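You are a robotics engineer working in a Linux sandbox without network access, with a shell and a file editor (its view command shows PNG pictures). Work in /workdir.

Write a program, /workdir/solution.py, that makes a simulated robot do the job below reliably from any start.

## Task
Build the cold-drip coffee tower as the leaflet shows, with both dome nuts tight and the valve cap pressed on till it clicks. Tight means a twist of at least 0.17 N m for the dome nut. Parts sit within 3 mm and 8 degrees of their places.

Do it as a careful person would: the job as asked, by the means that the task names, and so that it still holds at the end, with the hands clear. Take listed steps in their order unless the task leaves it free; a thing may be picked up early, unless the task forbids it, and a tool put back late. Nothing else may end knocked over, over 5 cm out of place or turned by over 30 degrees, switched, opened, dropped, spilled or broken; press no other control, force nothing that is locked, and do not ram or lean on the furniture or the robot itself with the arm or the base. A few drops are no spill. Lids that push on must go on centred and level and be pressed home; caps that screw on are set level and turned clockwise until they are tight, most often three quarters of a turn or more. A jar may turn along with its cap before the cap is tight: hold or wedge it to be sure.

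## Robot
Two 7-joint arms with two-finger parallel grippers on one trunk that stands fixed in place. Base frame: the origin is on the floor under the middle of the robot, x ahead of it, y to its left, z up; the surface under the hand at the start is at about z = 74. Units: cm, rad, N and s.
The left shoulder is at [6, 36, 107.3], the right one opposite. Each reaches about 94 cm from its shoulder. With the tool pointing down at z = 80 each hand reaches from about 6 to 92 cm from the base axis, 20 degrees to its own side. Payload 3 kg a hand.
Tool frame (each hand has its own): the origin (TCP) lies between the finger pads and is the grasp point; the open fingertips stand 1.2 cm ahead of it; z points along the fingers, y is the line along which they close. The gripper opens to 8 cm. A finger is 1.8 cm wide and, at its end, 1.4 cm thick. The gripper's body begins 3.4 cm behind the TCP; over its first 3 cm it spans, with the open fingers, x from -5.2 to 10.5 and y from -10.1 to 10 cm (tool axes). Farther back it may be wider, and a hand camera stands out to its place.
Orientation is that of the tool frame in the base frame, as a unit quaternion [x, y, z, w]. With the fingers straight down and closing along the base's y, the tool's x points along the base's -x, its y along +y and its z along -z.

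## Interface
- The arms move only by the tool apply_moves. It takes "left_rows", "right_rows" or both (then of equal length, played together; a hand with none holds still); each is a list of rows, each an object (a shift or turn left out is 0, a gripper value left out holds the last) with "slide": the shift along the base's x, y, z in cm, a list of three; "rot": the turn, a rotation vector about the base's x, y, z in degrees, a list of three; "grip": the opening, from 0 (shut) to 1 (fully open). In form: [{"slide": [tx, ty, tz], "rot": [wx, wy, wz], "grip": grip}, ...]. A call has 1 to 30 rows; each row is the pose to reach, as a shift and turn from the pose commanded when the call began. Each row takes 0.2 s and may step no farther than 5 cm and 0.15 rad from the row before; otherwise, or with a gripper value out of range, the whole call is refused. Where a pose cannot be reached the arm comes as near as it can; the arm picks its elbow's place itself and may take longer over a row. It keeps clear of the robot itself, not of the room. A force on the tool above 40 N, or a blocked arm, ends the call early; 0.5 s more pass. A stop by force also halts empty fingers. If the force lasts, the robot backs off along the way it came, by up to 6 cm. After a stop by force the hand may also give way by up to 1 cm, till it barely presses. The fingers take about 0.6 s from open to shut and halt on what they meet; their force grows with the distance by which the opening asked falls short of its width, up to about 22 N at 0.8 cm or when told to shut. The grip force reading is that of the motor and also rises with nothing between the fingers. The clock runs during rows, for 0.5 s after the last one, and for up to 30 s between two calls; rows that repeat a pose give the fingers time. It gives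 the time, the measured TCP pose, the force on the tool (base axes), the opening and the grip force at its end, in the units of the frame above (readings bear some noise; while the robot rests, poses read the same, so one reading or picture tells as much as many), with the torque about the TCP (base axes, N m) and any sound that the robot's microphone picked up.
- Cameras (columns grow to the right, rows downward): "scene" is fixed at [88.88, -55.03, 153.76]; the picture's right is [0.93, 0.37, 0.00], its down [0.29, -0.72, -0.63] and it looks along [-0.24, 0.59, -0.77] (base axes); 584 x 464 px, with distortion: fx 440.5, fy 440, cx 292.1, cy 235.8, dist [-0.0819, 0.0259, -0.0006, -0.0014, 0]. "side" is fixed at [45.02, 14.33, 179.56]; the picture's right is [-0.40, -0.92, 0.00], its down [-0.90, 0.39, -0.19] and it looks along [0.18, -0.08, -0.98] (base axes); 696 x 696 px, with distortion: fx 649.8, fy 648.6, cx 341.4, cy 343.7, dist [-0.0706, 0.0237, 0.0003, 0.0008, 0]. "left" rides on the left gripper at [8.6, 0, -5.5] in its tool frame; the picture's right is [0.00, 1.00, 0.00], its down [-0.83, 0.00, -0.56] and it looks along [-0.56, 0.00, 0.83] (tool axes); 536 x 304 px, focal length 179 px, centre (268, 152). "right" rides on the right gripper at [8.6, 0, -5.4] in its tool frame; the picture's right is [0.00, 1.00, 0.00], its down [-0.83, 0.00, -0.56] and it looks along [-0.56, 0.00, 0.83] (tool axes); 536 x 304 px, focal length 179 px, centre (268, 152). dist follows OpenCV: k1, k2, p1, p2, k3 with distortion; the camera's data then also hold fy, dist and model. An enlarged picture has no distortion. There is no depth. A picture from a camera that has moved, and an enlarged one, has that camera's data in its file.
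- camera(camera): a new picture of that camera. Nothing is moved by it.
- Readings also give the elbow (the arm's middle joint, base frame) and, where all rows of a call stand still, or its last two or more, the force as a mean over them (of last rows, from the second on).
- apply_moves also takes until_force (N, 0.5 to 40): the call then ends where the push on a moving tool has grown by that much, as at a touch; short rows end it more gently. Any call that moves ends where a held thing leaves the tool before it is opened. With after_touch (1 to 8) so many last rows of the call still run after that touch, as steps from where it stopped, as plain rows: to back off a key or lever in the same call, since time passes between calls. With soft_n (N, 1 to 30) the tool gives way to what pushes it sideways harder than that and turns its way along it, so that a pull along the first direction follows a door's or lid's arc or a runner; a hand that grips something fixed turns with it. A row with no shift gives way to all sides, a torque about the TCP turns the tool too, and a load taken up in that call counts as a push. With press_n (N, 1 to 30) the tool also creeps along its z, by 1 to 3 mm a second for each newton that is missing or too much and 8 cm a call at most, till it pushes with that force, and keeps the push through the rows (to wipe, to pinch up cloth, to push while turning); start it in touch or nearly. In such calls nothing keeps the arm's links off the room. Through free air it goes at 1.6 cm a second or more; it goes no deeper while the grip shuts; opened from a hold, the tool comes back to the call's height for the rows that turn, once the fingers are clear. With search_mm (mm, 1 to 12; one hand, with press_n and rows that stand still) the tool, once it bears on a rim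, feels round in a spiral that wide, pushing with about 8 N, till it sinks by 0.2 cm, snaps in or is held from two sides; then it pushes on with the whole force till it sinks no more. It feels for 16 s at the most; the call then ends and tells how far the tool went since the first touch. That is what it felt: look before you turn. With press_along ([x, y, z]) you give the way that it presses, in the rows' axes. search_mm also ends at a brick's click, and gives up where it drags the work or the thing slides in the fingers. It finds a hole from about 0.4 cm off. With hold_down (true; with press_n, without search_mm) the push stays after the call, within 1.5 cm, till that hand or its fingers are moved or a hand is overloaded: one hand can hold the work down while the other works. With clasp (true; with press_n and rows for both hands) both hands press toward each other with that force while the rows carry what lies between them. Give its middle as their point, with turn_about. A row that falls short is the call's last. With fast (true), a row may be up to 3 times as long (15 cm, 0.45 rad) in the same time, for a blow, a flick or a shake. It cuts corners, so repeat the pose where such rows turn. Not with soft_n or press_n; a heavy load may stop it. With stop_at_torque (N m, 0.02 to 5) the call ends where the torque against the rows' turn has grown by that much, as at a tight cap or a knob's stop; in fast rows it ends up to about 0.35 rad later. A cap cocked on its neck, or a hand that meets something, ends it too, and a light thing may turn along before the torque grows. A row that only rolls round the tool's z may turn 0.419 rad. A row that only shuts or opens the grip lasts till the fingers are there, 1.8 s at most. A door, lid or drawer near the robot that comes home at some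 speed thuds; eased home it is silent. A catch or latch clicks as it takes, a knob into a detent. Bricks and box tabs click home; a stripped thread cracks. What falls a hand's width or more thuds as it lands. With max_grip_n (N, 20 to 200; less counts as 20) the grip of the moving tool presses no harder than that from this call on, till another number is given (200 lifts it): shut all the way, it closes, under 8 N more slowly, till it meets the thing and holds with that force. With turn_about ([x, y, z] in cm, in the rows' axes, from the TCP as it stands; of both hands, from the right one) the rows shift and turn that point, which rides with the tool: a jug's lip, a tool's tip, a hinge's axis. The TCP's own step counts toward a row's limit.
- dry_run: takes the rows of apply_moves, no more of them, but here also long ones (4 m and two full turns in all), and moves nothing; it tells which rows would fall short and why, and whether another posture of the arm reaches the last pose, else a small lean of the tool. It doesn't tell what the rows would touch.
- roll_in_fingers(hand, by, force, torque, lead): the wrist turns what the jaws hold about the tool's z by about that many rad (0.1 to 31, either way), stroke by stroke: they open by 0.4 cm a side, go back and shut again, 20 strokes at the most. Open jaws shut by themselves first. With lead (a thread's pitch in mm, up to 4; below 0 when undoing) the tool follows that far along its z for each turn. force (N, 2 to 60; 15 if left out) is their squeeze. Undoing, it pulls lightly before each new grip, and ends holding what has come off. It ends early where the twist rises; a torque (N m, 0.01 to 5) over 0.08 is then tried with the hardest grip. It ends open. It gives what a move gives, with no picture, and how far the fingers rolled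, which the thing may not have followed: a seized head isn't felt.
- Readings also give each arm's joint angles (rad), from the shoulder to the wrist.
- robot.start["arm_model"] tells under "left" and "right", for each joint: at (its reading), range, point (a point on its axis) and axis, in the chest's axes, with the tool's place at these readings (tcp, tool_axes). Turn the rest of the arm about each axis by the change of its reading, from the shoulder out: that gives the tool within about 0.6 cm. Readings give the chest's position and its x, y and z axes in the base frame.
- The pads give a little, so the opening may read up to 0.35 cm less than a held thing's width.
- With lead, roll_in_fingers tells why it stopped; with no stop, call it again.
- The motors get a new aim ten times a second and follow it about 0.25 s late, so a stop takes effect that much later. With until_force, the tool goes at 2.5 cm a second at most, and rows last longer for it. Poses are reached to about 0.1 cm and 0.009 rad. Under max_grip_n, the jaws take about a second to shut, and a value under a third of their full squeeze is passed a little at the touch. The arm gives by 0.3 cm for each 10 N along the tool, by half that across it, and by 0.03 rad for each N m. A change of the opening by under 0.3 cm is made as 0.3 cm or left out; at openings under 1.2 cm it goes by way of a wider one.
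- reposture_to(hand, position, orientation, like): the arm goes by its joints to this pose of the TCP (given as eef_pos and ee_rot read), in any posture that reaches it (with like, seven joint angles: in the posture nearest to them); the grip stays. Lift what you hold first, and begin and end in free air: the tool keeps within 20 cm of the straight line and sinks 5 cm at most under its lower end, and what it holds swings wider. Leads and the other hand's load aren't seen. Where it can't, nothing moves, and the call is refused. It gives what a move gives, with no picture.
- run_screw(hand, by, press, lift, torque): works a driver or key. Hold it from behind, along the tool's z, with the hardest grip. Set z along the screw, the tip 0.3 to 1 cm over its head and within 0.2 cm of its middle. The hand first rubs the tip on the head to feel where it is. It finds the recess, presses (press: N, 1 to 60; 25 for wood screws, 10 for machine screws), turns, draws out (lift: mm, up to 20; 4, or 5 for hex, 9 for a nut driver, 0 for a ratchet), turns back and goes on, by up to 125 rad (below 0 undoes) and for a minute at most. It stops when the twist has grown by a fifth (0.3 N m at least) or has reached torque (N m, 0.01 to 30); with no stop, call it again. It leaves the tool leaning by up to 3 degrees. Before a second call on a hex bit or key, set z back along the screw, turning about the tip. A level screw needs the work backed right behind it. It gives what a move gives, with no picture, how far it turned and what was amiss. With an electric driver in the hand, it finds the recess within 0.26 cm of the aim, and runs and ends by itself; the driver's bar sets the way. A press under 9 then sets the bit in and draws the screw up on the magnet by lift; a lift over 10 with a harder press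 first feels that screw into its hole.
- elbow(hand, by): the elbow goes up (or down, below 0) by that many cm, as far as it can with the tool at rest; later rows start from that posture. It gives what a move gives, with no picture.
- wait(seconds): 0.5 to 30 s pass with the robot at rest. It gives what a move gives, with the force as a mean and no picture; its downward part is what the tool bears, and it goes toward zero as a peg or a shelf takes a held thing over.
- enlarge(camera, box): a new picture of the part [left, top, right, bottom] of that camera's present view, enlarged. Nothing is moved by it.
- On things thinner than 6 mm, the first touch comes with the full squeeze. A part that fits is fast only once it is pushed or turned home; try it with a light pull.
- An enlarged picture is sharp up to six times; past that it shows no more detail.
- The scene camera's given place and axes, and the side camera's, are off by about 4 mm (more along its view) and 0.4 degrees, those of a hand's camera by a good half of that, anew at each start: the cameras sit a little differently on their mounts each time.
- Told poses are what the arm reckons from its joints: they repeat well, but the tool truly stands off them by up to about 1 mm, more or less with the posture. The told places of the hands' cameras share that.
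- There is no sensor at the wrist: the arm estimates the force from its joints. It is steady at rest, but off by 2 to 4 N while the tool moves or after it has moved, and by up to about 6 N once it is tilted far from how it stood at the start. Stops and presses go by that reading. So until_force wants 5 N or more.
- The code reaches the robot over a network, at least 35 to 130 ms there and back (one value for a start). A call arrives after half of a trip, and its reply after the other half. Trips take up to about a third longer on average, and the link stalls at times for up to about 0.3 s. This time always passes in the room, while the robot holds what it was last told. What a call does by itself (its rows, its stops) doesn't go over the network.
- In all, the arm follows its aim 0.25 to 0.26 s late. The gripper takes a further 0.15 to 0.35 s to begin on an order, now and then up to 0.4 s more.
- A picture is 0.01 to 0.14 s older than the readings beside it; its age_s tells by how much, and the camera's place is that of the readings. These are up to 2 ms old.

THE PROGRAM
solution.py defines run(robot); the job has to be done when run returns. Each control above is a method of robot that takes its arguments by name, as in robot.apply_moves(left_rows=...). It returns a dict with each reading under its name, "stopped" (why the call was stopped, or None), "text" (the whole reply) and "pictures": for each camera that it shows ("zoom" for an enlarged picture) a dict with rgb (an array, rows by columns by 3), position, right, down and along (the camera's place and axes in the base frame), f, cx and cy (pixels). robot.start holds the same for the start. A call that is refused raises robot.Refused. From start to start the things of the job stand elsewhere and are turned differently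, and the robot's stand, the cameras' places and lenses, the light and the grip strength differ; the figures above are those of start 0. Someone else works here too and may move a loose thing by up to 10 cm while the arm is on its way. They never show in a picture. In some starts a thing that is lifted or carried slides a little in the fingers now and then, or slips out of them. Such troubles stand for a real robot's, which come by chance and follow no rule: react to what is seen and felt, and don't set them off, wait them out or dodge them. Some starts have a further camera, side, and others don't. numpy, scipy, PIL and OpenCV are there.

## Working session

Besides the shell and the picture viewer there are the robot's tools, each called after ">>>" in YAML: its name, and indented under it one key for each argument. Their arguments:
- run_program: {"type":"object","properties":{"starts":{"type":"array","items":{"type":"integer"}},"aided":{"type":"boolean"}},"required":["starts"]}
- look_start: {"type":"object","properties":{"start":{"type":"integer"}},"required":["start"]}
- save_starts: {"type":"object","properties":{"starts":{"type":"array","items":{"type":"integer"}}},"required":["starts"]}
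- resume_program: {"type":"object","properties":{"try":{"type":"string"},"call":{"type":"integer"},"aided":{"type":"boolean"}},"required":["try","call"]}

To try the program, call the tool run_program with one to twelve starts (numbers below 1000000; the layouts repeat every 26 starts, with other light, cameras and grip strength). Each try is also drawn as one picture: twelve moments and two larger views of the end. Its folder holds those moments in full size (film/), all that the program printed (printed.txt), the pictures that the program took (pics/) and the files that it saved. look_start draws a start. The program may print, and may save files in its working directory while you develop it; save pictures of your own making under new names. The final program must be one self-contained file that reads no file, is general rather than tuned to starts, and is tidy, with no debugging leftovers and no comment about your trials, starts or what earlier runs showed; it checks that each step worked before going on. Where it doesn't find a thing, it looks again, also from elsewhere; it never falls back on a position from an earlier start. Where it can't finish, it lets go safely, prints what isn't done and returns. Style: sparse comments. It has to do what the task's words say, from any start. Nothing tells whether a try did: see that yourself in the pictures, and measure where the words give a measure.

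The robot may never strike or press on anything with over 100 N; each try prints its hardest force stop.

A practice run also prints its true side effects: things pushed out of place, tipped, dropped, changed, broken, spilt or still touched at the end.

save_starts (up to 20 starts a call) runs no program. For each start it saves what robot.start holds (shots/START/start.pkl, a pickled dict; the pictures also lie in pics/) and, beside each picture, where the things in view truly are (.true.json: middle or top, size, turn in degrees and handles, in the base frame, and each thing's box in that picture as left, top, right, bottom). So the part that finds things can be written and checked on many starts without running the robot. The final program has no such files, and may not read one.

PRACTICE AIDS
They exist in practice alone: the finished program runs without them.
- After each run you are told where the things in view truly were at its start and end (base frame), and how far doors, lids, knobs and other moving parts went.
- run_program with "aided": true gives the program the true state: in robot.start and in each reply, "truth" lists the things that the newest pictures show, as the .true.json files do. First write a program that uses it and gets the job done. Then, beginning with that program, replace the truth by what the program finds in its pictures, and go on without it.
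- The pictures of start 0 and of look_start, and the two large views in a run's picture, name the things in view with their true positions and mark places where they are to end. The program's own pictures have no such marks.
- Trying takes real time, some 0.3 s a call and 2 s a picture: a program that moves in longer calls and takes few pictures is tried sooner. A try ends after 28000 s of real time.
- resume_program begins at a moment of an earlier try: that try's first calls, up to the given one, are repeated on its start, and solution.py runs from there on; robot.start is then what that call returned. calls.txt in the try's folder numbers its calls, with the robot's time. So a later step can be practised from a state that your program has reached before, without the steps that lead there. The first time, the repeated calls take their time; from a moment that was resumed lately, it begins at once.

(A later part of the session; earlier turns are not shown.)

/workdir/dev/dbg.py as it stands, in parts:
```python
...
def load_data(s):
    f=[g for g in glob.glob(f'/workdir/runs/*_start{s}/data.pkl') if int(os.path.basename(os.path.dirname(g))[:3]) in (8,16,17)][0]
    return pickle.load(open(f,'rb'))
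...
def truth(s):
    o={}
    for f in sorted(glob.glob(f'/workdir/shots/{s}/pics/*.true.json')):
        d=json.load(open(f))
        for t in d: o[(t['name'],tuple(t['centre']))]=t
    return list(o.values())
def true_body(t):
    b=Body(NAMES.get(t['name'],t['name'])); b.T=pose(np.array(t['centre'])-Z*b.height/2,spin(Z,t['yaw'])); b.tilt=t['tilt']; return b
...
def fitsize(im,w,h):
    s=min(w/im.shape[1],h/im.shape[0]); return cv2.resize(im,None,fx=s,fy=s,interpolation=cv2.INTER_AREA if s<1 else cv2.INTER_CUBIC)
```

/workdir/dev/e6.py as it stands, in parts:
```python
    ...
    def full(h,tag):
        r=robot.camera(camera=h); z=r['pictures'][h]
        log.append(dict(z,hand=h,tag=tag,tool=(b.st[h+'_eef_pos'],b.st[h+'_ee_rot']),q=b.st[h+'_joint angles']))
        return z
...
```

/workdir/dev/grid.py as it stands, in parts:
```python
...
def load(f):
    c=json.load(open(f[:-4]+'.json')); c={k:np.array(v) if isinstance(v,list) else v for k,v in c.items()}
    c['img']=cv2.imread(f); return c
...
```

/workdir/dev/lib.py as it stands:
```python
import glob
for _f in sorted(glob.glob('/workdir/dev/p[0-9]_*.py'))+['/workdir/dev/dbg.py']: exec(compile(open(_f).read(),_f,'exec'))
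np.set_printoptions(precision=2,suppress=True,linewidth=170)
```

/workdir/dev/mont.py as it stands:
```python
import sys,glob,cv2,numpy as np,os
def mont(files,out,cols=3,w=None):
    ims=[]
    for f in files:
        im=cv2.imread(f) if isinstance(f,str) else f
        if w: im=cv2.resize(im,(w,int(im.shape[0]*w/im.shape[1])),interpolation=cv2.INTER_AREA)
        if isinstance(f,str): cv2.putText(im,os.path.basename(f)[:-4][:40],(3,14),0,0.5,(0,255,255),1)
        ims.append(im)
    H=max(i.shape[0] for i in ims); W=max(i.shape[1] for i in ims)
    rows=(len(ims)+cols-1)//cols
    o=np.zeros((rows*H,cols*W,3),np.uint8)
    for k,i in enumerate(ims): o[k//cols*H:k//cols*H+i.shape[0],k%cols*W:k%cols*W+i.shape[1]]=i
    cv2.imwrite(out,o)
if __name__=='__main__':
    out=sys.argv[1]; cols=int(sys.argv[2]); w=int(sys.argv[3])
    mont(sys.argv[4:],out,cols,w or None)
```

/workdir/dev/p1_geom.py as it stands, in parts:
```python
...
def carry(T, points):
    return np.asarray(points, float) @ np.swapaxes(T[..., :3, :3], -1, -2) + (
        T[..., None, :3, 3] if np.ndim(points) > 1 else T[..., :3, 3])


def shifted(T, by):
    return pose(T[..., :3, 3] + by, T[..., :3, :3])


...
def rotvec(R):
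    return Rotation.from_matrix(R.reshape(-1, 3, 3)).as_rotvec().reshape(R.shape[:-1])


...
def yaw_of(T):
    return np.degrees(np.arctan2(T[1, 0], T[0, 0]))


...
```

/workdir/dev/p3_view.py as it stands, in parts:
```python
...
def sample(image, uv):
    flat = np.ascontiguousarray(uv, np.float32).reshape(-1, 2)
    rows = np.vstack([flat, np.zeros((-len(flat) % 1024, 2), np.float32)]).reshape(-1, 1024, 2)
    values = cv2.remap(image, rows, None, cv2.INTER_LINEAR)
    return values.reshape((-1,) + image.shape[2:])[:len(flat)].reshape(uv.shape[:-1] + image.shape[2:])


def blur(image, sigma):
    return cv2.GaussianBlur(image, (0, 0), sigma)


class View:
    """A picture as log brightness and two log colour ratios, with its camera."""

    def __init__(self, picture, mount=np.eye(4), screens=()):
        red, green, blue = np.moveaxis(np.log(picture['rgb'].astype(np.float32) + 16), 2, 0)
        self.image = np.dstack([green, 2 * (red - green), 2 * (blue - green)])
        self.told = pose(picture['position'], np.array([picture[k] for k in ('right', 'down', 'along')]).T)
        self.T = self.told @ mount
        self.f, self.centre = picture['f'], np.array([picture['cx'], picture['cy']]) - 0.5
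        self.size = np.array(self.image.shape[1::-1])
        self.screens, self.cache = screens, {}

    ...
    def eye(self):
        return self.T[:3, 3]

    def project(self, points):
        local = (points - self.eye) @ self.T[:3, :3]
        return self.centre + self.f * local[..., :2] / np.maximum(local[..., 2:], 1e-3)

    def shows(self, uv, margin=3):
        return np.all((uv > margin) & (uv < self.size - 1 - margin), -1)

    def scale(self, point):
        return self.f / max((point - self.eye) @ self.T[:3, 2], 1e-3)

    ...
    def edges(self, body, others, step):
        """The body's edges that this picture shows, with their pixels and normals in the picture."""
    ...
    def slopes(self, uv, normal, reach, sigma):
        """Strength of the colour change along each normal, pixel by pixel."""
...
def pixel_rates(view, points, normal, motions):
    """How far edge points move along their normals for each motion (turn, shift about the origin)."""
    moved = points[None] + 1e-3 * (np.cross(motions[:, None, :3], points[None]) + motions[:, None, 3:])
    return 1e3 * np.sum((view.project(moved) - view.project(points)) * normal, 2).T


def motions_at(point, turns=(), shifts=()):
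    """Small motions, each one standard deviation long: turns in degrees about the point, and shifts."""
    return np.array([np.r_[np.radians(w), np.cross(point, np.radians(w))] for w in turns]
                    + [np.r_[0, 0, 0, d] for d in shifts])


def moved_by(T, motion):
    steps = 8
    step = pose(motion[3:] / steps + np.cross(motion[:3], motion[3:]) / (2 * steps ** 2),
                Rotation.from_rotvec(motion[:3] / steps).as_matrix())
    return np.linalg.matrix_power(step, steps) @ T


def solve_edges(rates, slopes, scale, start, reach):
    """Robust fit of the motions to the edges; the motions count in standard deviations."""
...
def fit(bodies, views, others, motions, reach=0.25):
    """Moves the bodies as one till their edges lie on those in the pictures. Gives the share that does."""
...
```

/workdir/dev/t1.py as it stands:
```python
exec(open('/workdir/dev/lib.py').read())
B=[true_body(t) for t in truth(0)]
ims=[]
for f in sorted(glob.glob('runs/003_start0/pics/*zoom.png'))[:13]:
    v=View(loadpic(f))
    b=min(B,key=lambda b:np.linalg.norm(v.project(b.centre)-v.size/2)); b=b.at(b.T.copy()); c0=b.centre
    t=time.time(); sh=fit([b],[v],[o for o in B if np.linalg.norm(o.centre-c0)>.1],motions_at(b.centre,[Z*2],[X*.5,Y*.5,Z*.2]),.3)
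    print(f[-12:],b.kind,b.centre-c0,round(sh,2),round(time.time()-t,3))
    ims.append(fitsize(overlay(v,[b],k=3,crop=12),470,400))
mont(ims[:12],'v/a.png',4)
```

View /workdir/start0/pics/000_scene.png

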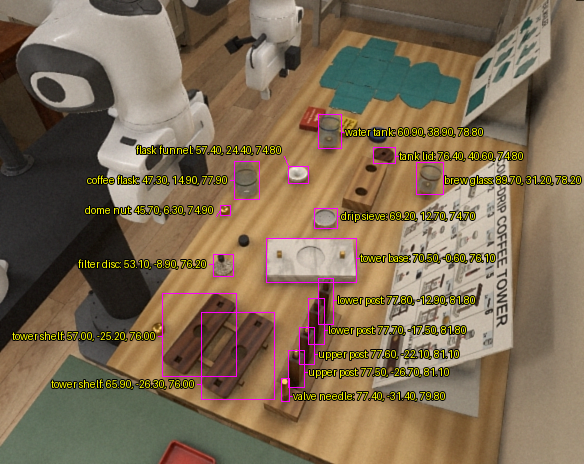

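```bash
cd /workdir; sed -i "s/d=json.load(open(f))$/d=json.load(open(f))['things']/" dev/dbg.py; python3 dev/t1.py; python3 - <<'E'
exec(open('/workdir/dev/lib.py').read())
for s in (0,):
    for t in truth(s): print(t)
E
```

```text
006_zoom.png flask [0.24 0.17 0.17] 0.51 0.022
009_zoom.png funnel [0.24 0.21 0.12] 0.89 0.011
012_zoom.png sieve [0.27 0.15 0.06] 0.64 0.016
016_zoom.png tank [0.21 0.11 0.06] 0.45 0.025
019_zoom.png lid [ 0.24  0.15 -0.04] 0.69 0.016
023_zoom.png glass [ 0.26  0.2  -0.06] 0.42 0.024
026_zoom.png base [0.26 0.2  0.17] 0.63 0.03
029_zoom.png filter [0.29 0.17 0.04] 0.63 0.012
033_zoom.png nut [ 0.32  0.16 -0.06] 0.55 0.01
038_zoom.png shelf [ 0.24 -0.1  -0.29] 0.67 0.026
041_zoom.png lower post [ 0.29 -0.08 -0.44] 0.79 0.014
044_zoom.png upper post [ 0.21 -0.07 -0.32] 0.64 0.017
047_zoom.png upper post [ 0.1  -0.06 -0.1 ] 0.75 0.015
{'name': 'tower base', 'centre': [70.5, -0.6, 76.1], 'size': [19.0, 10.0, 4.3], 'yaw': 21.0, 'tilt': 0, 'foot_top_z': [74.0, 78.3], 'box': [298, 233, 422, 355]}
{'name': 'lower post', 'centre': [77.8, -12.9, 81.8], 'size': [2.0, 2.0, 13.7], 'yaw': -91.0, 'tilt': 0, 'foot_top_z': [75.0, 88.7], 'box': [400, 191, 423, 236]}
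{'name': 'upper post', 'centre': [77.6, -22.1, 81.1], 'size': [2.0, 2.0, 12.2], 'yaw': -91.0, 'tilt': 0, 'foot_top_z': [75.0, 87.2], 'box': [449, 176, 476, 217]}
{'name': 'tower shelf', 'centre': [57.0, -25.2, 76.0], 'size': [17.0, 5.6, 1.2], 'yaw': -97.0, 'tilt': 0, 'foot_top_z': [75.4, 76.6], 'box': [476, 285, 582, 337]}
{'name': 'lower post', 'centre': [77.7, -17.5, 81.8], 'size': [2.0, 2.0, 13.7], 'yaw': -91.0, 'tilt': 0, 'foot_top_z': [75.0, 88.7], 'box': [425, 181, 450, 226]}
{'name': 'upper post', 'centre': [77.5, -26.7, 81.1], 'size': [2.0, 2.0, 12.2], 'yaw': -91.0, 'tilt': 0, 'foot_top_z': [75.0, 87.2], 'box': [473, 166, 502, 207]}
{'name': 'tower shelf', 'centre': [65.9, -26.3, 76.0], 'size': [17.0, 5.6, 1.2], 'yaw': -97.0, 'tilt': 0, 'foot_top_z': [75.4, 76.6], 'box': [458, 231, 554, 287]}
{'name': 'coffee flask', 'centre': [47.3, 14.9, 77.9], 'size': [5.8, 5.8, 7.8], 'yaw': 23.0, 'tilt': 0, 'foot_top_z': [74.0, 81.8], 'box': [311, 441, 348, 457]}
{'name': 'flask funnel', 'centre': [57.4, 24.4, 74.8], 'size': [5.2, 5.2, 1.7], 'yaw': 174.0, 'tilt': 0, 'foot_top_z': [74.0, 75.7]}
{'name': 'brew glass', 'centre': [89.7, 31.2, 78.2], 'size': [5.2, 5.2, 8.4], 'yaw': 161.0, 'tilt': 0, 'foot_top_z': [74.0, 82.4], 'box': [111, 238, 154, 279]}
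{'name': 'water tank', 'centre': [60.9, 38.9, 78.8], 'size': [5.8, 5.8, 9.6], 'yaw': 109.0, 'tilt': 0, 'foot_top_z': [74.0, 83.6], 'box': [125, 421, 155, 461]}
{'name': 'filter disc', 'centre': [53.1, -8.9, 76.2], 'size': [4.4, 4.4, 4.5], 'yaw': -58.0, 'tilt': 0, 'foot_top_z': [74.0, 78.5], 'box': [435, 356, 463, 383]}
{'name': 'drip sieve', 'centre': [69.2, 12.7, 74.7], 'size': [5.5, 5.5, 1.5], 'yaw': 142.0, 'tilt': 0, 'foot_top_z': [74.0, 75.5], 'box': [272, 316, 306, 350]}
{'name': 'valve needle', 'centre': [77.4, -31.4, 79.8], 'size': [1.2, 1.2, 10.8], 'yaw': -91.0, 'tilt': 0, 'foot_top_z': [74.4, 85.2], 'box': [505, 160, 524, 188]}
{'name': 'tank lid', 'centre': [76.4, 40.6, 74.8], 'size': [5.8, 5.8, 1.6], 'yaw': 73.0, 'tilt': 0, 'foot_top_z': [74.0, 75.6], 'box': [98, 343, 134, 378]}
{'name': 'dome nut', 'centre': [45.7, 6.3, 74.9], 'size': [2.5, 2.5, 1.8], 'yaw': -2.0, 'tilt': 0, 'foot_top_z': [74.0, 75.8], 'box': [376, 441, 392, 457]}
```

View /workdir/v/a.png

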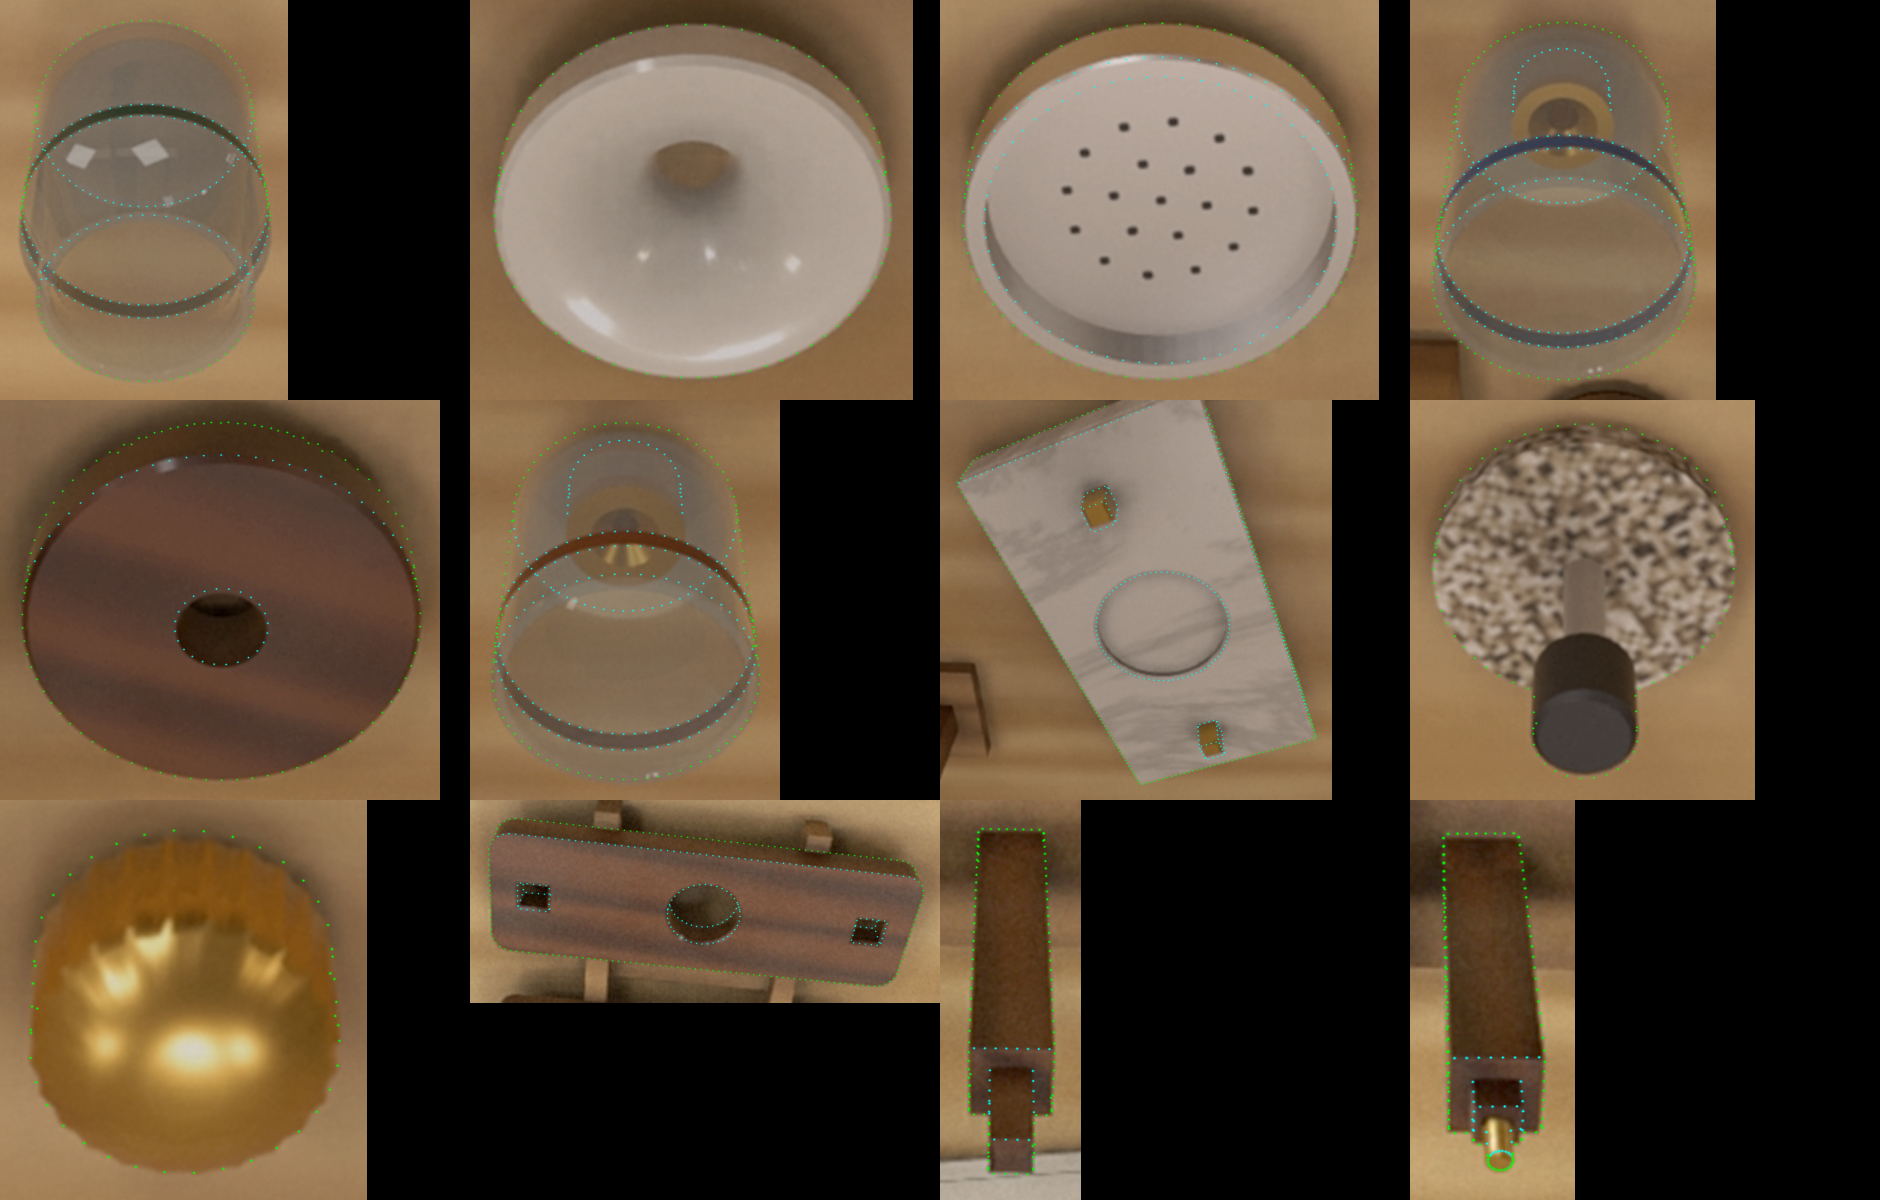

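```bash
cd /workdir; cat > dev/t2.py <<'E'
exec(open('/workdir/dev/lib.py').read())
def mosaic(wide,tiles):
    f=tiles[0]['f']; cx=max(t['cx'] for t in tiles); cy=max(t['cy'] for t in tiles)
    h,w=tiles[0]['rgb'].shape[:2]
    out=np.zeros((2*h,2*w,3),np.float32)
    for t in tiles:
        u,v=int(round(cx-t['cx'])),int(round(cy-t['cy']))
        k=wide['f']/t['f']
        M=np.array([[k,0,wide['cx']-k*t['cx']],[0,k,wide['cy']-k*t['cy']]])
        ref=cv2.warpAffine(wide['rgb'],M,(w,h),flags=cv2.WARP_INVERSE_MAP|cv2.INTER_LINEAR)
        g=np.median((ref+1.)/(t['rgb']+1.),(0,1))
        out[v:v+h,u:u+w]=(t['rgb']*g)[:2*h-v,:2*w-u]
    return dict(tiles[0],rgb=out,cx=cx,cy=cy)
if __name__=='__main__':
    s=int(sys.argv[1]); D=load_data(s); ims=[]
    for k in range(3):
        for h in HANDS:
            wide=[p for p in D['log'] if p['hand']==h and p['tag']=='wide%d'%k][0]
            tiles=[p for p in D['log'] if p['hand']==h and p['tag']=='survey%d'%k]
            if k==0 and h=='left': print([(t['f'],t['cx'],t['cy'],t['rgb'].shape) for t in tiles],wide['f'],wide['cx'],wide['cy'])
            m=mosaic(wide,tiles); ims.append(fitsize(np.clip(m['rgb'][::-1,::-1,::-1],0,255).astype(np.uint8),900,600))
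    mont([ims[i] for i in (4,5,0,3,2,1)],'v/a.png',2)
E
python3 dev/t2.py 10
```

```text
[(539.8, 535.9, 457.5, (304, 536, 3)), (539.8, 535.9, 153.5, (304, 536, 3)), (539.8, 0.1, 457.5, (304, 536, 3)), (539.8, 0.1, 153.5, (304, 536, 3))] 179.3 268.0 152.0
```

View /workdir/v/a.png

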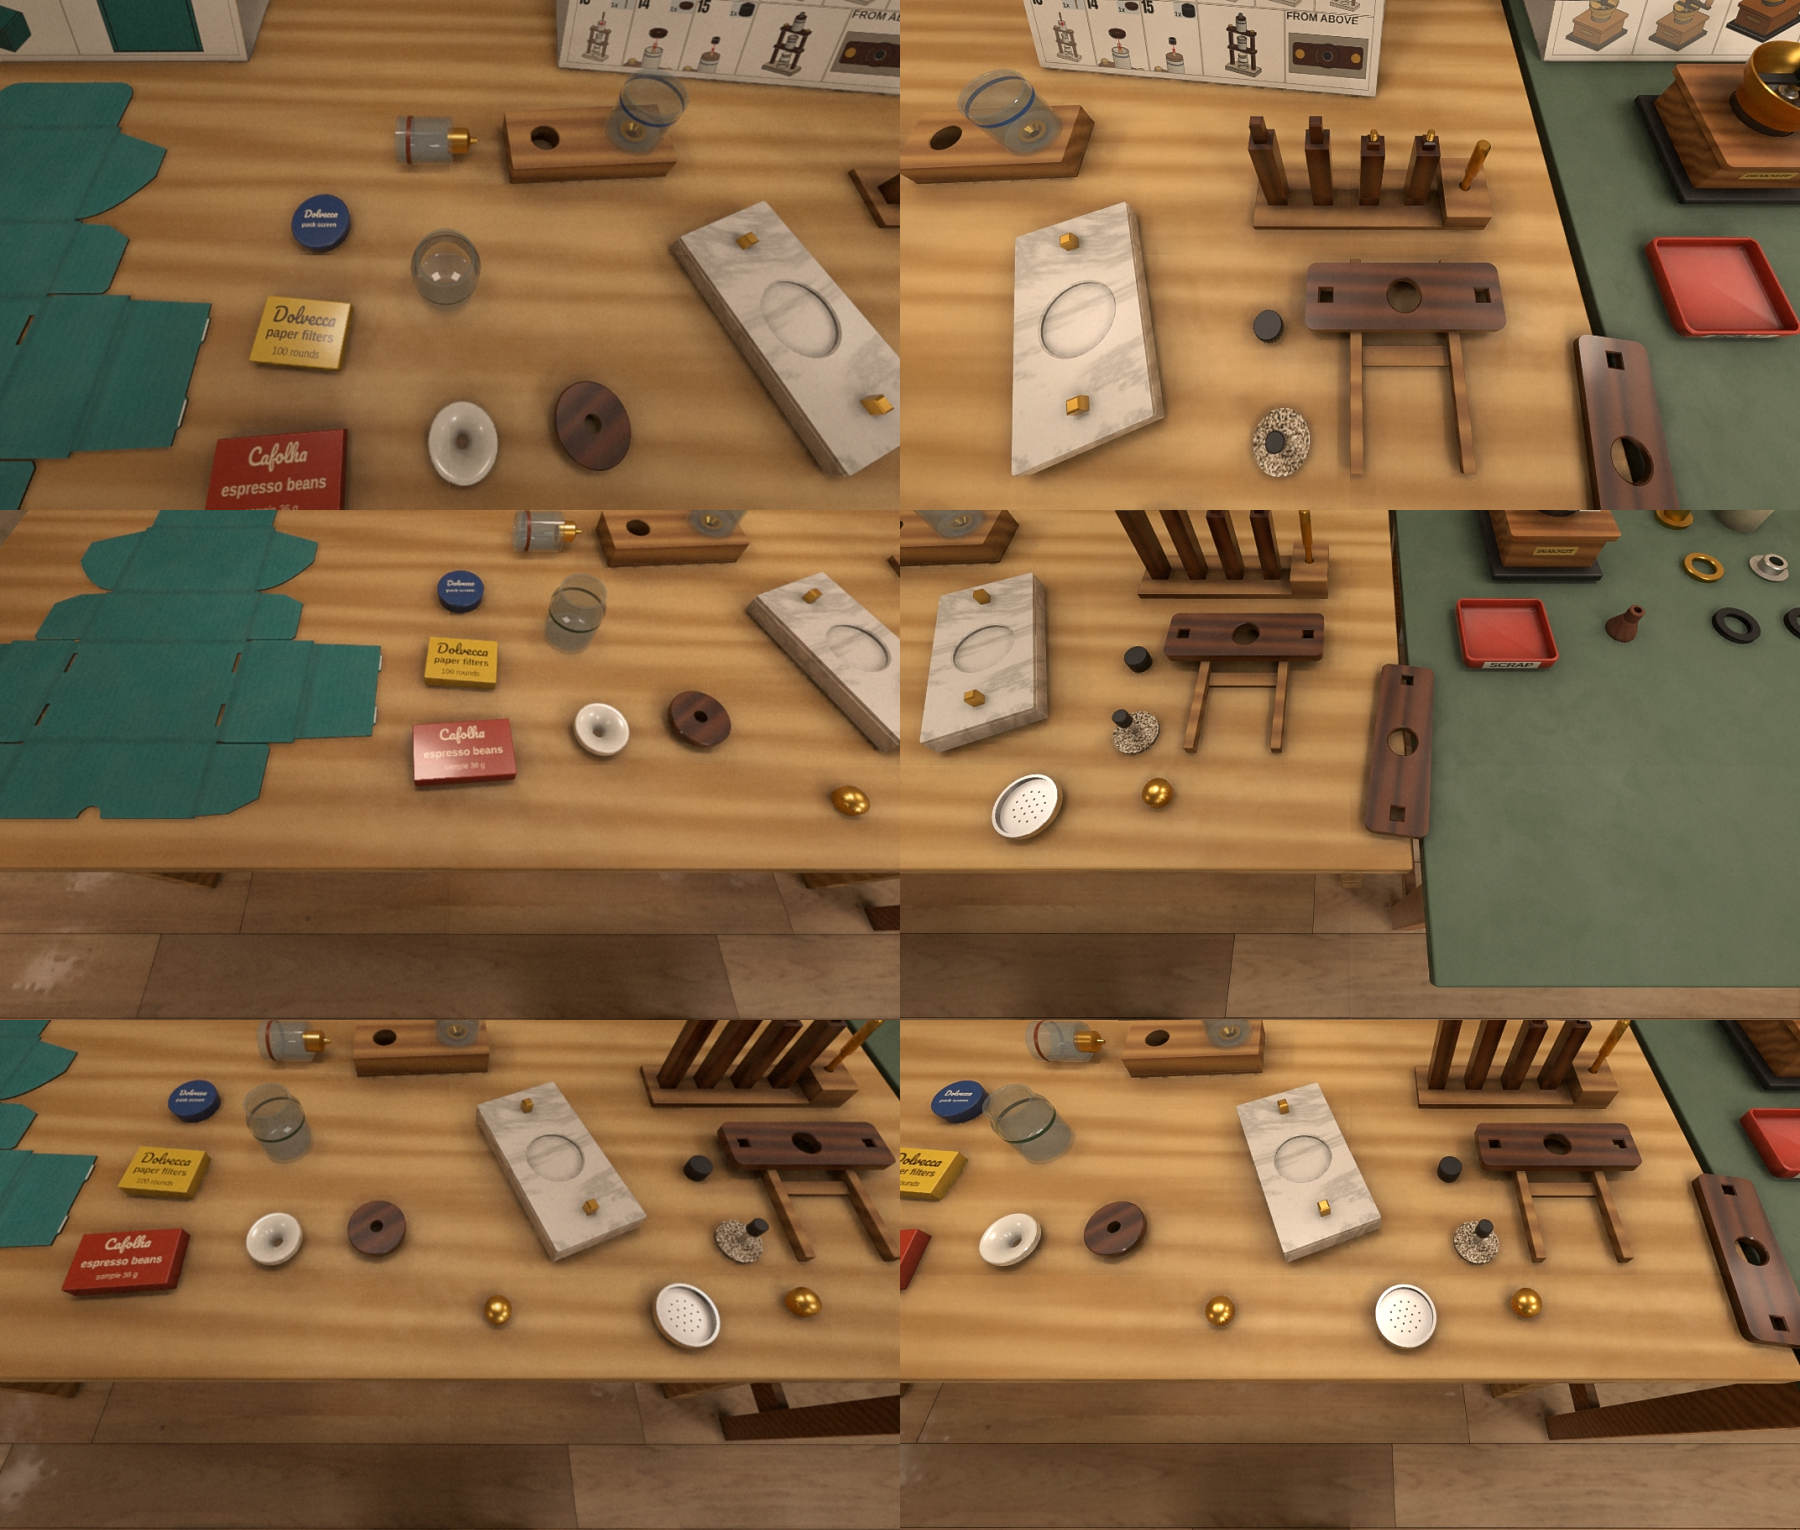

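```bash
cd /workdir; python3 - <<'E'
import re
s=open('dev/p3_view.py').read()
s=s.replace('''class View:
    """A picture as log brightness and two log colour ratios, with its camera."""

    def __init__(self, picture, mount=np.eye(4), screens=()):''','''def mosaic(wide, tiles):
    """Joins enlarged pictures, each brought to the exposure of the wide one."""
    (h, w), k = tiles[0]['rgb'].shape[:2], wide['f'] / tiles[0]['f']
    cx, cy = (max(tile[c] for tile in tiles) for c in ('cx', 'cy'))
    corners = [(round(cx - tile['cx']), round(cy - tile['cy'])) for tile in tiles]
    rgb = np.zeros((max(v for _, v in corners) + h, max(u for u, _ in corners) + w, 3), np.float32)
    for tile, (u, v) in zip(tiles, corners):
        to_wide = np.array([[k, 0, wide['cx'] - k * tile['cx']], [0, k, wide['cy'] - k * tile['cy']]])
        same = cv2.warpAffine(wide['rgb'], to_wide, (w, h), flags=cv2.WARP_INVERSE_MAP | cv2.INTER_LINEAR)
        rgb[v:v + h, u:u + w] = tile['rgb'] * np.median((same + 1.0) / (tile['rgb'] + 1.0), (0, 1))
    return dict(tiles[0], rgb=rgb, cx=cx, cy=cy)


class View:
    """A picture as log brightness and two log colour ratios, with its camera."""

    def __init__(self, picture, mount=np.eye(4), screens=()):''')
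s+='''

def calibrate(base, views, others):
    """Finds how a camera sits on its mount from views of the base."""
    mount, total = np.eye(4), np.zeros(10)
    own = motions_at(np.zeros(3), 0.4 * np.eye(3), 0.3 * np.eye(3))
    motions = motions_at(base.centre, [Z], [0.6 * X, 0.6 * Y, 0.03 * Z])
    for reach in (0.5, 0.25, 0.1):
        rows = []
        for view in views:
            view.T, scale = view.told @ mount, view.scale(base.centre)
            points, uv, normal, _, _ = view.edges(base, others, 0.3)
            turns, shifts = own[:, :3] @ view.T[:3, :3].T, own[:, 3:] @ view.T[:3, :3].T
            both = np.vstack([motions, -np.c_[turns, shifts + np.cross(view.eye, turns)]])
            rows.append((pixel_rates(view, points, normal, both), view.slopes(uv, normal, 30, 1.0),
                         np.full(len(points), scale)))
        step, trust = solve_edges(*(np.concatenate(part) for part in zip(*rows)), total, reach)
        total += step
        base.T, mount = moved_by(base.T, step[:4] @ motions), mount @ moved_by(np.eye(4), step[4:] @ own)
    return mount, trust.mean()
'''
open('dev/p3_view.py','w').write(s)
E
cat >> dev/dbg.py <<'E'
def cal_of(s,D=None,verbose=False,use=range(6)):
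    D=D or load_data(s); M={}
    tb=[true_body(t) for t in D['start']['truth'] if t['name']=='tower base'][0]
    for h in HANDS:
        vs=[View(p) for p in D['log'] if p['hand']==h and p['tag'] in ['cal%d'%k for k in use]]
        b=tb.at(shifted(tb.T,[.3,-.2,0])); M[h],q=calibrate(b,vs,[])
        if verbose:
            res=[]
            for v in vs:
                v.T=v.told@M[h]; c=b.at(b.T.copy()); fit([c],[v],[],motions_at(c.centre,[Z],[X*.3,Y*.3]),.1); res.append(np.linalg.norm(c.centre-b.centre))
            print(s,h[0],'err',b.centre-tb.centre,round(yaw_of(b.T)-yaw_of(tb.T),1),'q %.2f'%q,M[h][:3,3],np.degrees(rotvec(M[h][:3,:3])),np.array(res))
    return M
def survey_views(D,M):
    out=[]
    for k in range(3):
        for h in HANDS:
            wide=[p for p in D['log'] if p['hand']==h and p['tag']=='wide%d'%k][0]
            tiles=[p for p in D['log'] if p['hand']==h and p['tag']=='survey%d'%k]
            out.append(View(mosaic(wide,tiles),M[h]))
    return out
E
python3 - <<'E'
exec(open('/workdir/dev/lib.py').read())
t=time.time()
for s in range(20): cal_of(s,verbose=True)
print(time.time()-t)
E
```

```text
0 l err [0.02 0.06 0.04] 0.3 q 0.68 [ 0.03 -0.15  0.01] [ 0.14 -0.29  0.02] [0.01 0.02 0.   0.   0.02 0.06]
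0 r err [-0.04 -0.05  0.03] 0.4 q 0.67 [ 0.04 -0.09 -0.45] [ 0.01 -0.04  0.01] [0.02 0.01 0.   0.02 0.04 0.02]
1 l err [ 0.09 -0.13  0.04] -0.0 q 0.66 [-0.07  0.02 -0.03] [ 0.35  0.19 -0.09] [0.01 0.   0.02 0.01 0.01 0.06]
1 r err [0.09 0.06 0.04] -0.4 q 0.75 [0.17 0.02 0.09] [-0.38 -0.13  0.22] [0.01 0.01 0.01 0.03 0.02 0.03]
2 l err [-0.05  0.07  0.  ] -0.1 q 0.68 [-0.17  0.1   0.3 ] [-0.19  0.08 -0.3 ] [0.01 0.02 0.02 0.04 0.01 0.1 ]
2 r err [-0.02 -0.   -0.04] -2.1 q 0.61 [-0.01 -0.12 -0.25] [-0.06 -0.98  0.96] [0.03 0.01 0.01 0.02 0.01 0.08]
3 l err [-0.12  0.05  0.03] -0.4 q 0.69 [ 0.18 -0.24  0.13] [ 0.1  -0.12 -0.13] [0.01 0.01 0.02 0.02 0.01 0.02]
3 r err [ 0.03 -0.1   0.04] -0.3 q 0.72 [ 0.26 -0.04 -0.05] [ 0.05 -0.28 -0.06] [0.01 0.01 0.01 0.03 0.01 0.02]
4 l err [-0.05 -0.04  0.06] 0.1 q 0.69 [-0.17  0.06  0.25] [-0.01  0.17 -0.11] [0.02 0.03 0.03 0.01 0.02 0.05]
4 r err [0.11 0.01 0.03] 0.0 q 0.71 [-0.06  0.29 -0.18] [-0.04  0.   -0.2 ] [0.   0.02 0.01 0.01 0.01 0.03]
5 l err [ 0.02 -0.09  0.01] -0.3 q 0.70 [-0.06 -0.12  0.54] [ 0.1  -0.07  0.18] [0.01 0.03 0.02 0.04 0.03 0.01]
5 r err [-0.05  0.15  0.02] 0.0 q 0.70 [-0.13  0.1  -0.12] [ 0.27 -0.03 -0.01] [0.01 0.01 0.01 0.01 0.02 0.02]
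6 l err [-0.01  0.14  0.03] 0.9 q 0.69 [-0.06 -0.15 -0.25] [-0.28  0.36 -0.67] [0.03 0.05 0.01 0.04 0.04 0.03]
6 r err [ 0.06  0.02 -0.02] 0.4 q 0.66 [ 0.06  0.3  -0.41] [0.23 0.13 0.08] [0.01 0.02 0.04 0.01 0.01 0.02]
7 l err [-0.05 -0.07  0.07] 0.1 q 0.70 [-0.16 -0.07  0.29] [ 0.05  0.21 -0.05] [0.01 0.02 0.01 0.02 0.02 0.06]
7 r err [0.   0.05 0.03] -0.3 q 0.72 [-0.04 -0.05  0.11] [0.24 0.34 0.29] [0.01 0.01 0.01 0.03 0.03 0.01]
8 l err [-0.01  0.01  0.02] 0.7 q 0.74 [-0.36 -0.16 -0.32] [ 0.38  0.39 -0.23] [0.   0.01 0.01 0.01 0.02 0.02]
8 r err [-0.1  -0.14  0.02] 0.2 q 0.75 [-0.11  0.29 -0.48] [ 0.23  0.04 -0.01] [0.01 0.01 0.01 0.01 0.03 0.03]
9 l err [ 0.01 -0.03  0.06] -0.2 q 0.71 [ 0.19  0.15 -0.15] [-0.12 -0.16 -0.17] [0.02 0.03 0.02 0.01 0.02 0.04]
9 r err [-0.05 -0.11 -0.03] -0.0 q 0.65 [-0.16  0.09 -0.03] [ 0.13 -0.17  0.21] [0.02 0.01 0.03 0.05 0.06 0.05]
10 l err [-0.01 -0.08  0.03] -0.7 q 0.73 [ 0.1  -0.1   0.05] [ 0.32 -0.17  0.29] [0.01 0.01 0.01 0.01 0.03 0.06]
10 r err [-0.01  0.03  0.02] -0.3 q 0.72 [-0.02  0.21 -0.08] [ 0.4  -0.12 -0.1 ] [0.03 0.03 0.01 0.02 0.03 0.01]
11 l err [-0.04  0.03  0.08] 0.6 q 0.69 [-0.1   0.04 -0.2 ] [ 0.07  0.1  -0.1 ] [0.04 0.02 0.01 0.02 0.01 0.08]
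11 r err [0.02 0.   0.01] 0.2 q 0.66 [-0.06  0.2  -0.34] [-0.12  0.13  0.27] [0.01 0.01 0.01 0.01 0.01 0.02]
12 l err [-0.05 -0.06  0.04] -0.0 q 0.71 [-0.02 -0.05  0.18] [ 0.15  0.04 -0.19] [0.01 0.01 0.01 0.02 0.01 0.03]
12 r err [ 0.05  0.14 -0.03] 0.1 q 0.68 [-0.17  0.19  0.03] [ 0.12  0.04 -0.39] [0.01 0.03 0.01 0.01 0.03 0.05]
13 l err [0.05 0.07 0.07] 0.5 q 0.68 [ 0.17 -0.1  -0.19] [ 0.06  0.42 -0.02] [0.02 0.01 0.01 0.02 0.03 0.05]
13 r err [-0.03 -0.11 -0.  ] 0.5 q 0.72 [-0.11  0.05 -0.15] [ 0.02  0.17 -0.17] [0.02 0.01 0.02 0.02 0.01 0.03]
14 l err [ 0.08 -0.    0.05] 0.1 q 0.70 [-0.25 -0.1  -0.2 ] [-0.09  0.06  0.01] [0.01 0.01 0.01 0.02 0.03 0.11]
14 r err [ 0.19 -0.02  0.  ] -0.5 q 0.71 [-0.05  0.24 -0.13] [-0.13 -0.17  0.17] [0.01 0.01 0.01 0.02 0.   0.06]
15 l err [-0.01 -0.02  0.05] 0.2 q 0.68 [0.1  0.06 0.26] [0.29 0.27 0.22] [0.01 0.01 0.02 0.01 0.01 0.04]
15 r err [-0.12 -0.03 -0.06] -0.0 q 0.71 [-0.27  0.19 -0.18] [-0.15 -0.34  0.28] [0.02 0.01 0.01 0.02 0.02 0.06]
16 l err [-0.02  0.01  0.05] -0.2 q 0.72 [-0.04  0.27  0.13] [ 0.46 -0.09  0.13] [0.02 0.01 0.01 0.02 0.01 0.04]
16 r err [0.02 0.02 0.01] -0.3 q 0.74 [ 0.02 -0.06 -0.83] [-0.25 -0.15  0.13] [0.01 0.01 0.02 0.01 0.01 0.01]
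17 l err [-0.03  0.05  0.03] 0.1 q 0.69 [-0.26  0.04  0.05] [ 0.1  -0.18  0.09] [0.01 0.02 0.01 0.02 0.01 0.04]
17 r err [ 0.08 -0.01 -0.04] 0.5 q 0.63 [0.26 0.26 0.04] [ 0.17 -0.13 -0.31] [0.01 0.01 0.   0.01 0.01 0.02]
18 l err [0.07 0.09 0.05] -0.2 q 0.67 [0.08 0.03 0.28] [ 0.07  0.25 -0.03] [0.01 0.03 0.01 0.01 0.01 0.09]
18 r err [-0.2   0.05 -0.03] -0.3 q 0.70 [-0.01  0.08  0.04] [-0.06  0.14  0.15] [0.01 0.03 0.01 0.   0.01 0.02]
19 l err [-0.04 -0.04  0.05] -0.1 q 0.74 [ 0.08 -0.13  0.48] [ 0.22  0.11 -0.11] [0.03 0.02 0.01 0.03 0.05 0.07]
19 r err [-0.02  0.04  0.02] 0.1 q 0.68 [-0.01  0.08 -0.07] [ 0.13  0.11 -0.23] [0.02 0.03 0.01 0.03 0.01 0.05]
14.362329959869385
```

```bash
cd /workdir; sed -i 's/own = motions_at(np.zeros(3), 0.4 \* np.eye(3), 0.3 \* np.eye(3))/own = motions_at(np.zeros(3), 0.1 * np.eye(3), 0.08 * np.eye(3))/' dev/p3_view.py
python3 - <<'E'
s=open('/workdir/dev/dbg.py').read()
s=s.replace("""        b=tb.at(shifted""","""        vs+=survey_views(D,{h:np.eye(4) for h in HANDS})[HANDS.index(h)::2]
        b=tb.at(shifted""")
open('/workdir/dev/dbg.py','w').write(s)
exec(open('/workdir/dev/lib.py').read())
MM={}
for s in range(20): MM[s]=cal_of(s,verbose=s in(0,1,2,3,6,8,10,14,18))
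pickle.dump(MM,open('/workdir/dev/mounts.pkl','wb'))
A=np.array([np.r_[MM[s][h][:3,3],np.degrees(rotvec(MM[s][h][:3,:3]))] for s in MM for h in HANDS]); print(A.mean(0),A.std(0))
E
```

```text
0 l err [0.02 0.06 0.05] 0.4 q 0.64 [-0.03 -0.13  0.02] [ 0.18 -0.16 -0.05] [0.01 0.02 0.01 0.01 0.03 0.06 0.01 0.06 0.02]
0 r err [-0.03 -0.05  0.01] 0.3 q 0.62 [ 0.09 -0.1  -0.4 ] [ 0.03 -0.15 -0.01] [0.01 0.02 0.01 0.03 0.05 0.03 0.01 0.03 0.11]
1 l err [ 0.08 -0.14  0.06] -0.2 q 0.62 [-0.03 -0.1  -0.08] [0.13 0.04 0.06] [0.01 0.01 0.03 0.01 0.01 0.05 0.03 0.02 0.04]
1 r err [0.09 0.05 0.04] -0.3 q 0.67 [0.14 0.09 0.12] [-0.25 -0.04  0.16] [0.01 0.01 0.02 0.04 0.03 0.03 0.04 0.03 0.05]
2 l err [-0.05  0.06  0.04] -0.4 q 0.63 [-0.09  0.07  0.24] [-0.28 -0.15 -0.09] [0.01 0.01 0.03 0.05 0.01 0.07 0.01 0.09 0.02]
2 r err [-0.01 -0.   -0.05] -0.4 q 0.55 [-0.29 -0.11 -0.23] [-0.03 -0.02 -0.36] [0.04 0.01 0.01 0.01 0.03 0.13 0.08 0.08 0.06]
3 l err [-0.11  0.05  0.05] -0.4 q 0.64 [ 0.11 -0.23  0.12] [ 0.11  0.   -0.08] [0.02 0.02 0.02 0.02 0.03 0.03 0.07 0.03 0.05]
3 r err [ 0.03 -0.1   0.04] -0.4 q 0.67 [ 0.22 -0.04 -0.05] [ 0.04 -0.26  0.11] [0.01 0.01 0.02 0.03 0.02 0.03 0.05 0.11 0.11]
6 l err [-0.02  0.15 -0.  ] 0.4 q 0.65 [ 0.08 -0.04 -0.18] [-0.06 -0.05 -0.26] [0.01 0.09 0.02 0.06 0.02 0.08 0.02 0.03 0.01]
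6 r err [ 0.07  0.02 -0.06] 0.4 q 0.61 [ 0.12  0.29 -0.31] [ 0.31  0.08 -0.08] [0.   0.   0.05 0.02 0.04 0.02 0.04 0.03 0.04]
8 l err [-0.02  0.03  0.02] -0.0 q 0.65 [-0.13 -0.35 -0.29] [ 0.04 -0.14  0.26] [0.01 0.01 0.01 0.01 0.01 0.06 0.05 0.04 0.03]
8 r err [-0.1  -0.14 -0.05] -0.1 q 0.69 [-0.03  0.2  -0.42] [ 0.16 -0.18  0.23] [0.   0.   0.02 0.02 0.02 0.07 0.02 0.04 0.03]
10 l err [-0.01 -0.08  0.03] -0.4 q 0.67 [-0.03 -0.12  0.07] [0.3  0.15 0.11] [0.01 0.02 0.02 0.03 0.03 0.07 0.02 0.03 0.06]
10 r err [0.01 0.04 0.  ] -0.4 q 0.66 [ 0.02  0.17 -0.06] [ 0.36 -0.23 -0.06] [0.01 0.05 0.   0.03 0.03 0.02 0.06 0.02 0.06]
14 l err [ 0.08 -0.    0.04] -0.1 q 0.64 [-0.25 -0.1  -0.18] [-0.05  0.01  0.18] [0.01 0.01 0.02 0.03 0.02 0.11 0.02 0.02 0.06]
14 r err [ 0.19 -0.02 -0.02] -0.2 q 0.65 [-0.09  0.26 -0.06] [-0.03  0.01 -0.15] [0.01 0.01 0.01 0.04 0.02 0.06 0.06 0.03 0.06]
18 l err [0.08 0.08 0.08] -0.4 q 0.63 [0.12 0.01 0.23] [-0.01  0.13  0.14] [0.02 0.02 0.01 0.   0.01 0.07 0.04 0.03 0.04]
18 r err [-0.19  0.05 -0.04] -0.3 q 0.65 [0.01 0.09 0.06] [-0.03  0.1   0.1 ] [0.01 0.03 0.01 0.01 0.02 0.02 0.04 0.03 0.04]
[-0.02  0.02 -0.03  0.06 -0.02  0.03] [0.13 0.14 0.24 0.15 0.15 0.15]
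```

```bash
cd /workdir; cat >> dev/dbg.py <<'E'
def views_of(s):
    MM=pickle.load(open('/workdir/dev/mounts.pkl','rb')); D=load_data(s); return survey_views(D,MM[s]),D
def truth_now(s,D):
    o={}
    for t in truth(s): o[(t['name'],tuple(np.round(np.array(t['centre'])/3)))]=t
    for t in D['start']['truth']:
        if not any(np.linalg.norm(np.array(t['centre'])-u['centre'])<1.5 and u['name']==t['name'] for u in o.values()): o[(t['name'],len(o))]=t
    return list(o.values())
E
cat > dev/t3.py <<'E'
exec(open('/workdir/dev/lib.py').read())
from collections import defaultdict
S=defaultdict(list)
for s in range(20):
    V,D=views_of(s); B=[true_body(t) for t in truth_now(s,D)]; B=[b for b in B if b.tilt<3]
    g=np.array([[x,y,74] for x in np.arange(42,80,.7) for y in np.arange(-36,42,.7)]); tabs=[]
    for v in V:
        uv=v.project(g); c=sample(v.image,uv[v.shows(uv)]); m=np.median(c,0)
        c2=c[np.linalg.norm((c-m)*(.5,1,1),axis=1)<.15]; m=np.median(c2,0); v.tab=m; tabs.append(m)
        S['table'].append(c[np.linalg.norm((c-m)*(.3,1,1),axis=1)<.3][::20]-m)
    if s%3==0: print(s,np.array(tabs).ravel())
    for b in B:
        if b.kind in('flask','tank','glass'): fit([b],V,[],motions_at(b.centre,[],[X*.2,Y*.2,Z*.1]),.1)
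        for v in V:
            P,uv,n,tone,o=v.edges(b,[x for x in B if x is not b],.4)
            if not len(P): continue
            k=v.scale(b.centre)
            for t in set(tone[o]):
                if t in('green','red','blue'): continue
                m=o&(tone==t); S[b.kind+':'+t].append(sample(blur(v.image,1),uv[m]-n[m]*k*.3)-v.tab)
            for sol in b.solids:
                if sol.tone in('green','red','blue'):
                    xy,_=sol.rim(.5); P=carry(b.T,np.c_[xy,np.full(len(xy),(sol.z0+sol.z1)/2)]); uv=v.project(P); m=v.shows(uv)
                    S[b.kind+':'+sol.tone].append(sample(v.image,uv[m])-v.tab)
for k in sorted(S):
    a=np.vstack(S[k]); print('%-18s'%k,len(a),*[np.percentile(a[:,i],[10,50,90]) for i in range(3)])
E
python3 dev/t3.py
```

```text
0 [ 4.7   0.54 -0.78  5.    0.46 -0.8   4.75  0.54 -0.79  4.97  0.46 -0.8   4.77  0.55 -0.78  4.93  0.46 -0.79]Traceback (most recent call last):
  File "/workdir/dev/t3.py", line 24, in <module>
    S[b.kind+':'+sol.tone].append(sample(v.image,uv[m])-v.tab)
                                  ~~~~~~^^^^^^^^^^^^^^^
  File "/workdir/dev/p3_view.py", line 8, in sample
    values = cv2.remap(image, rows, None, cv2.INTER_LINEAR)
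cv2.error: OpenCV(4.12.0) /io/opencv/modules/imgproc/src/imgwarp.cpp:1703: error: (-215:Assertion failed) !_map1.empty() in function 'remap'
```

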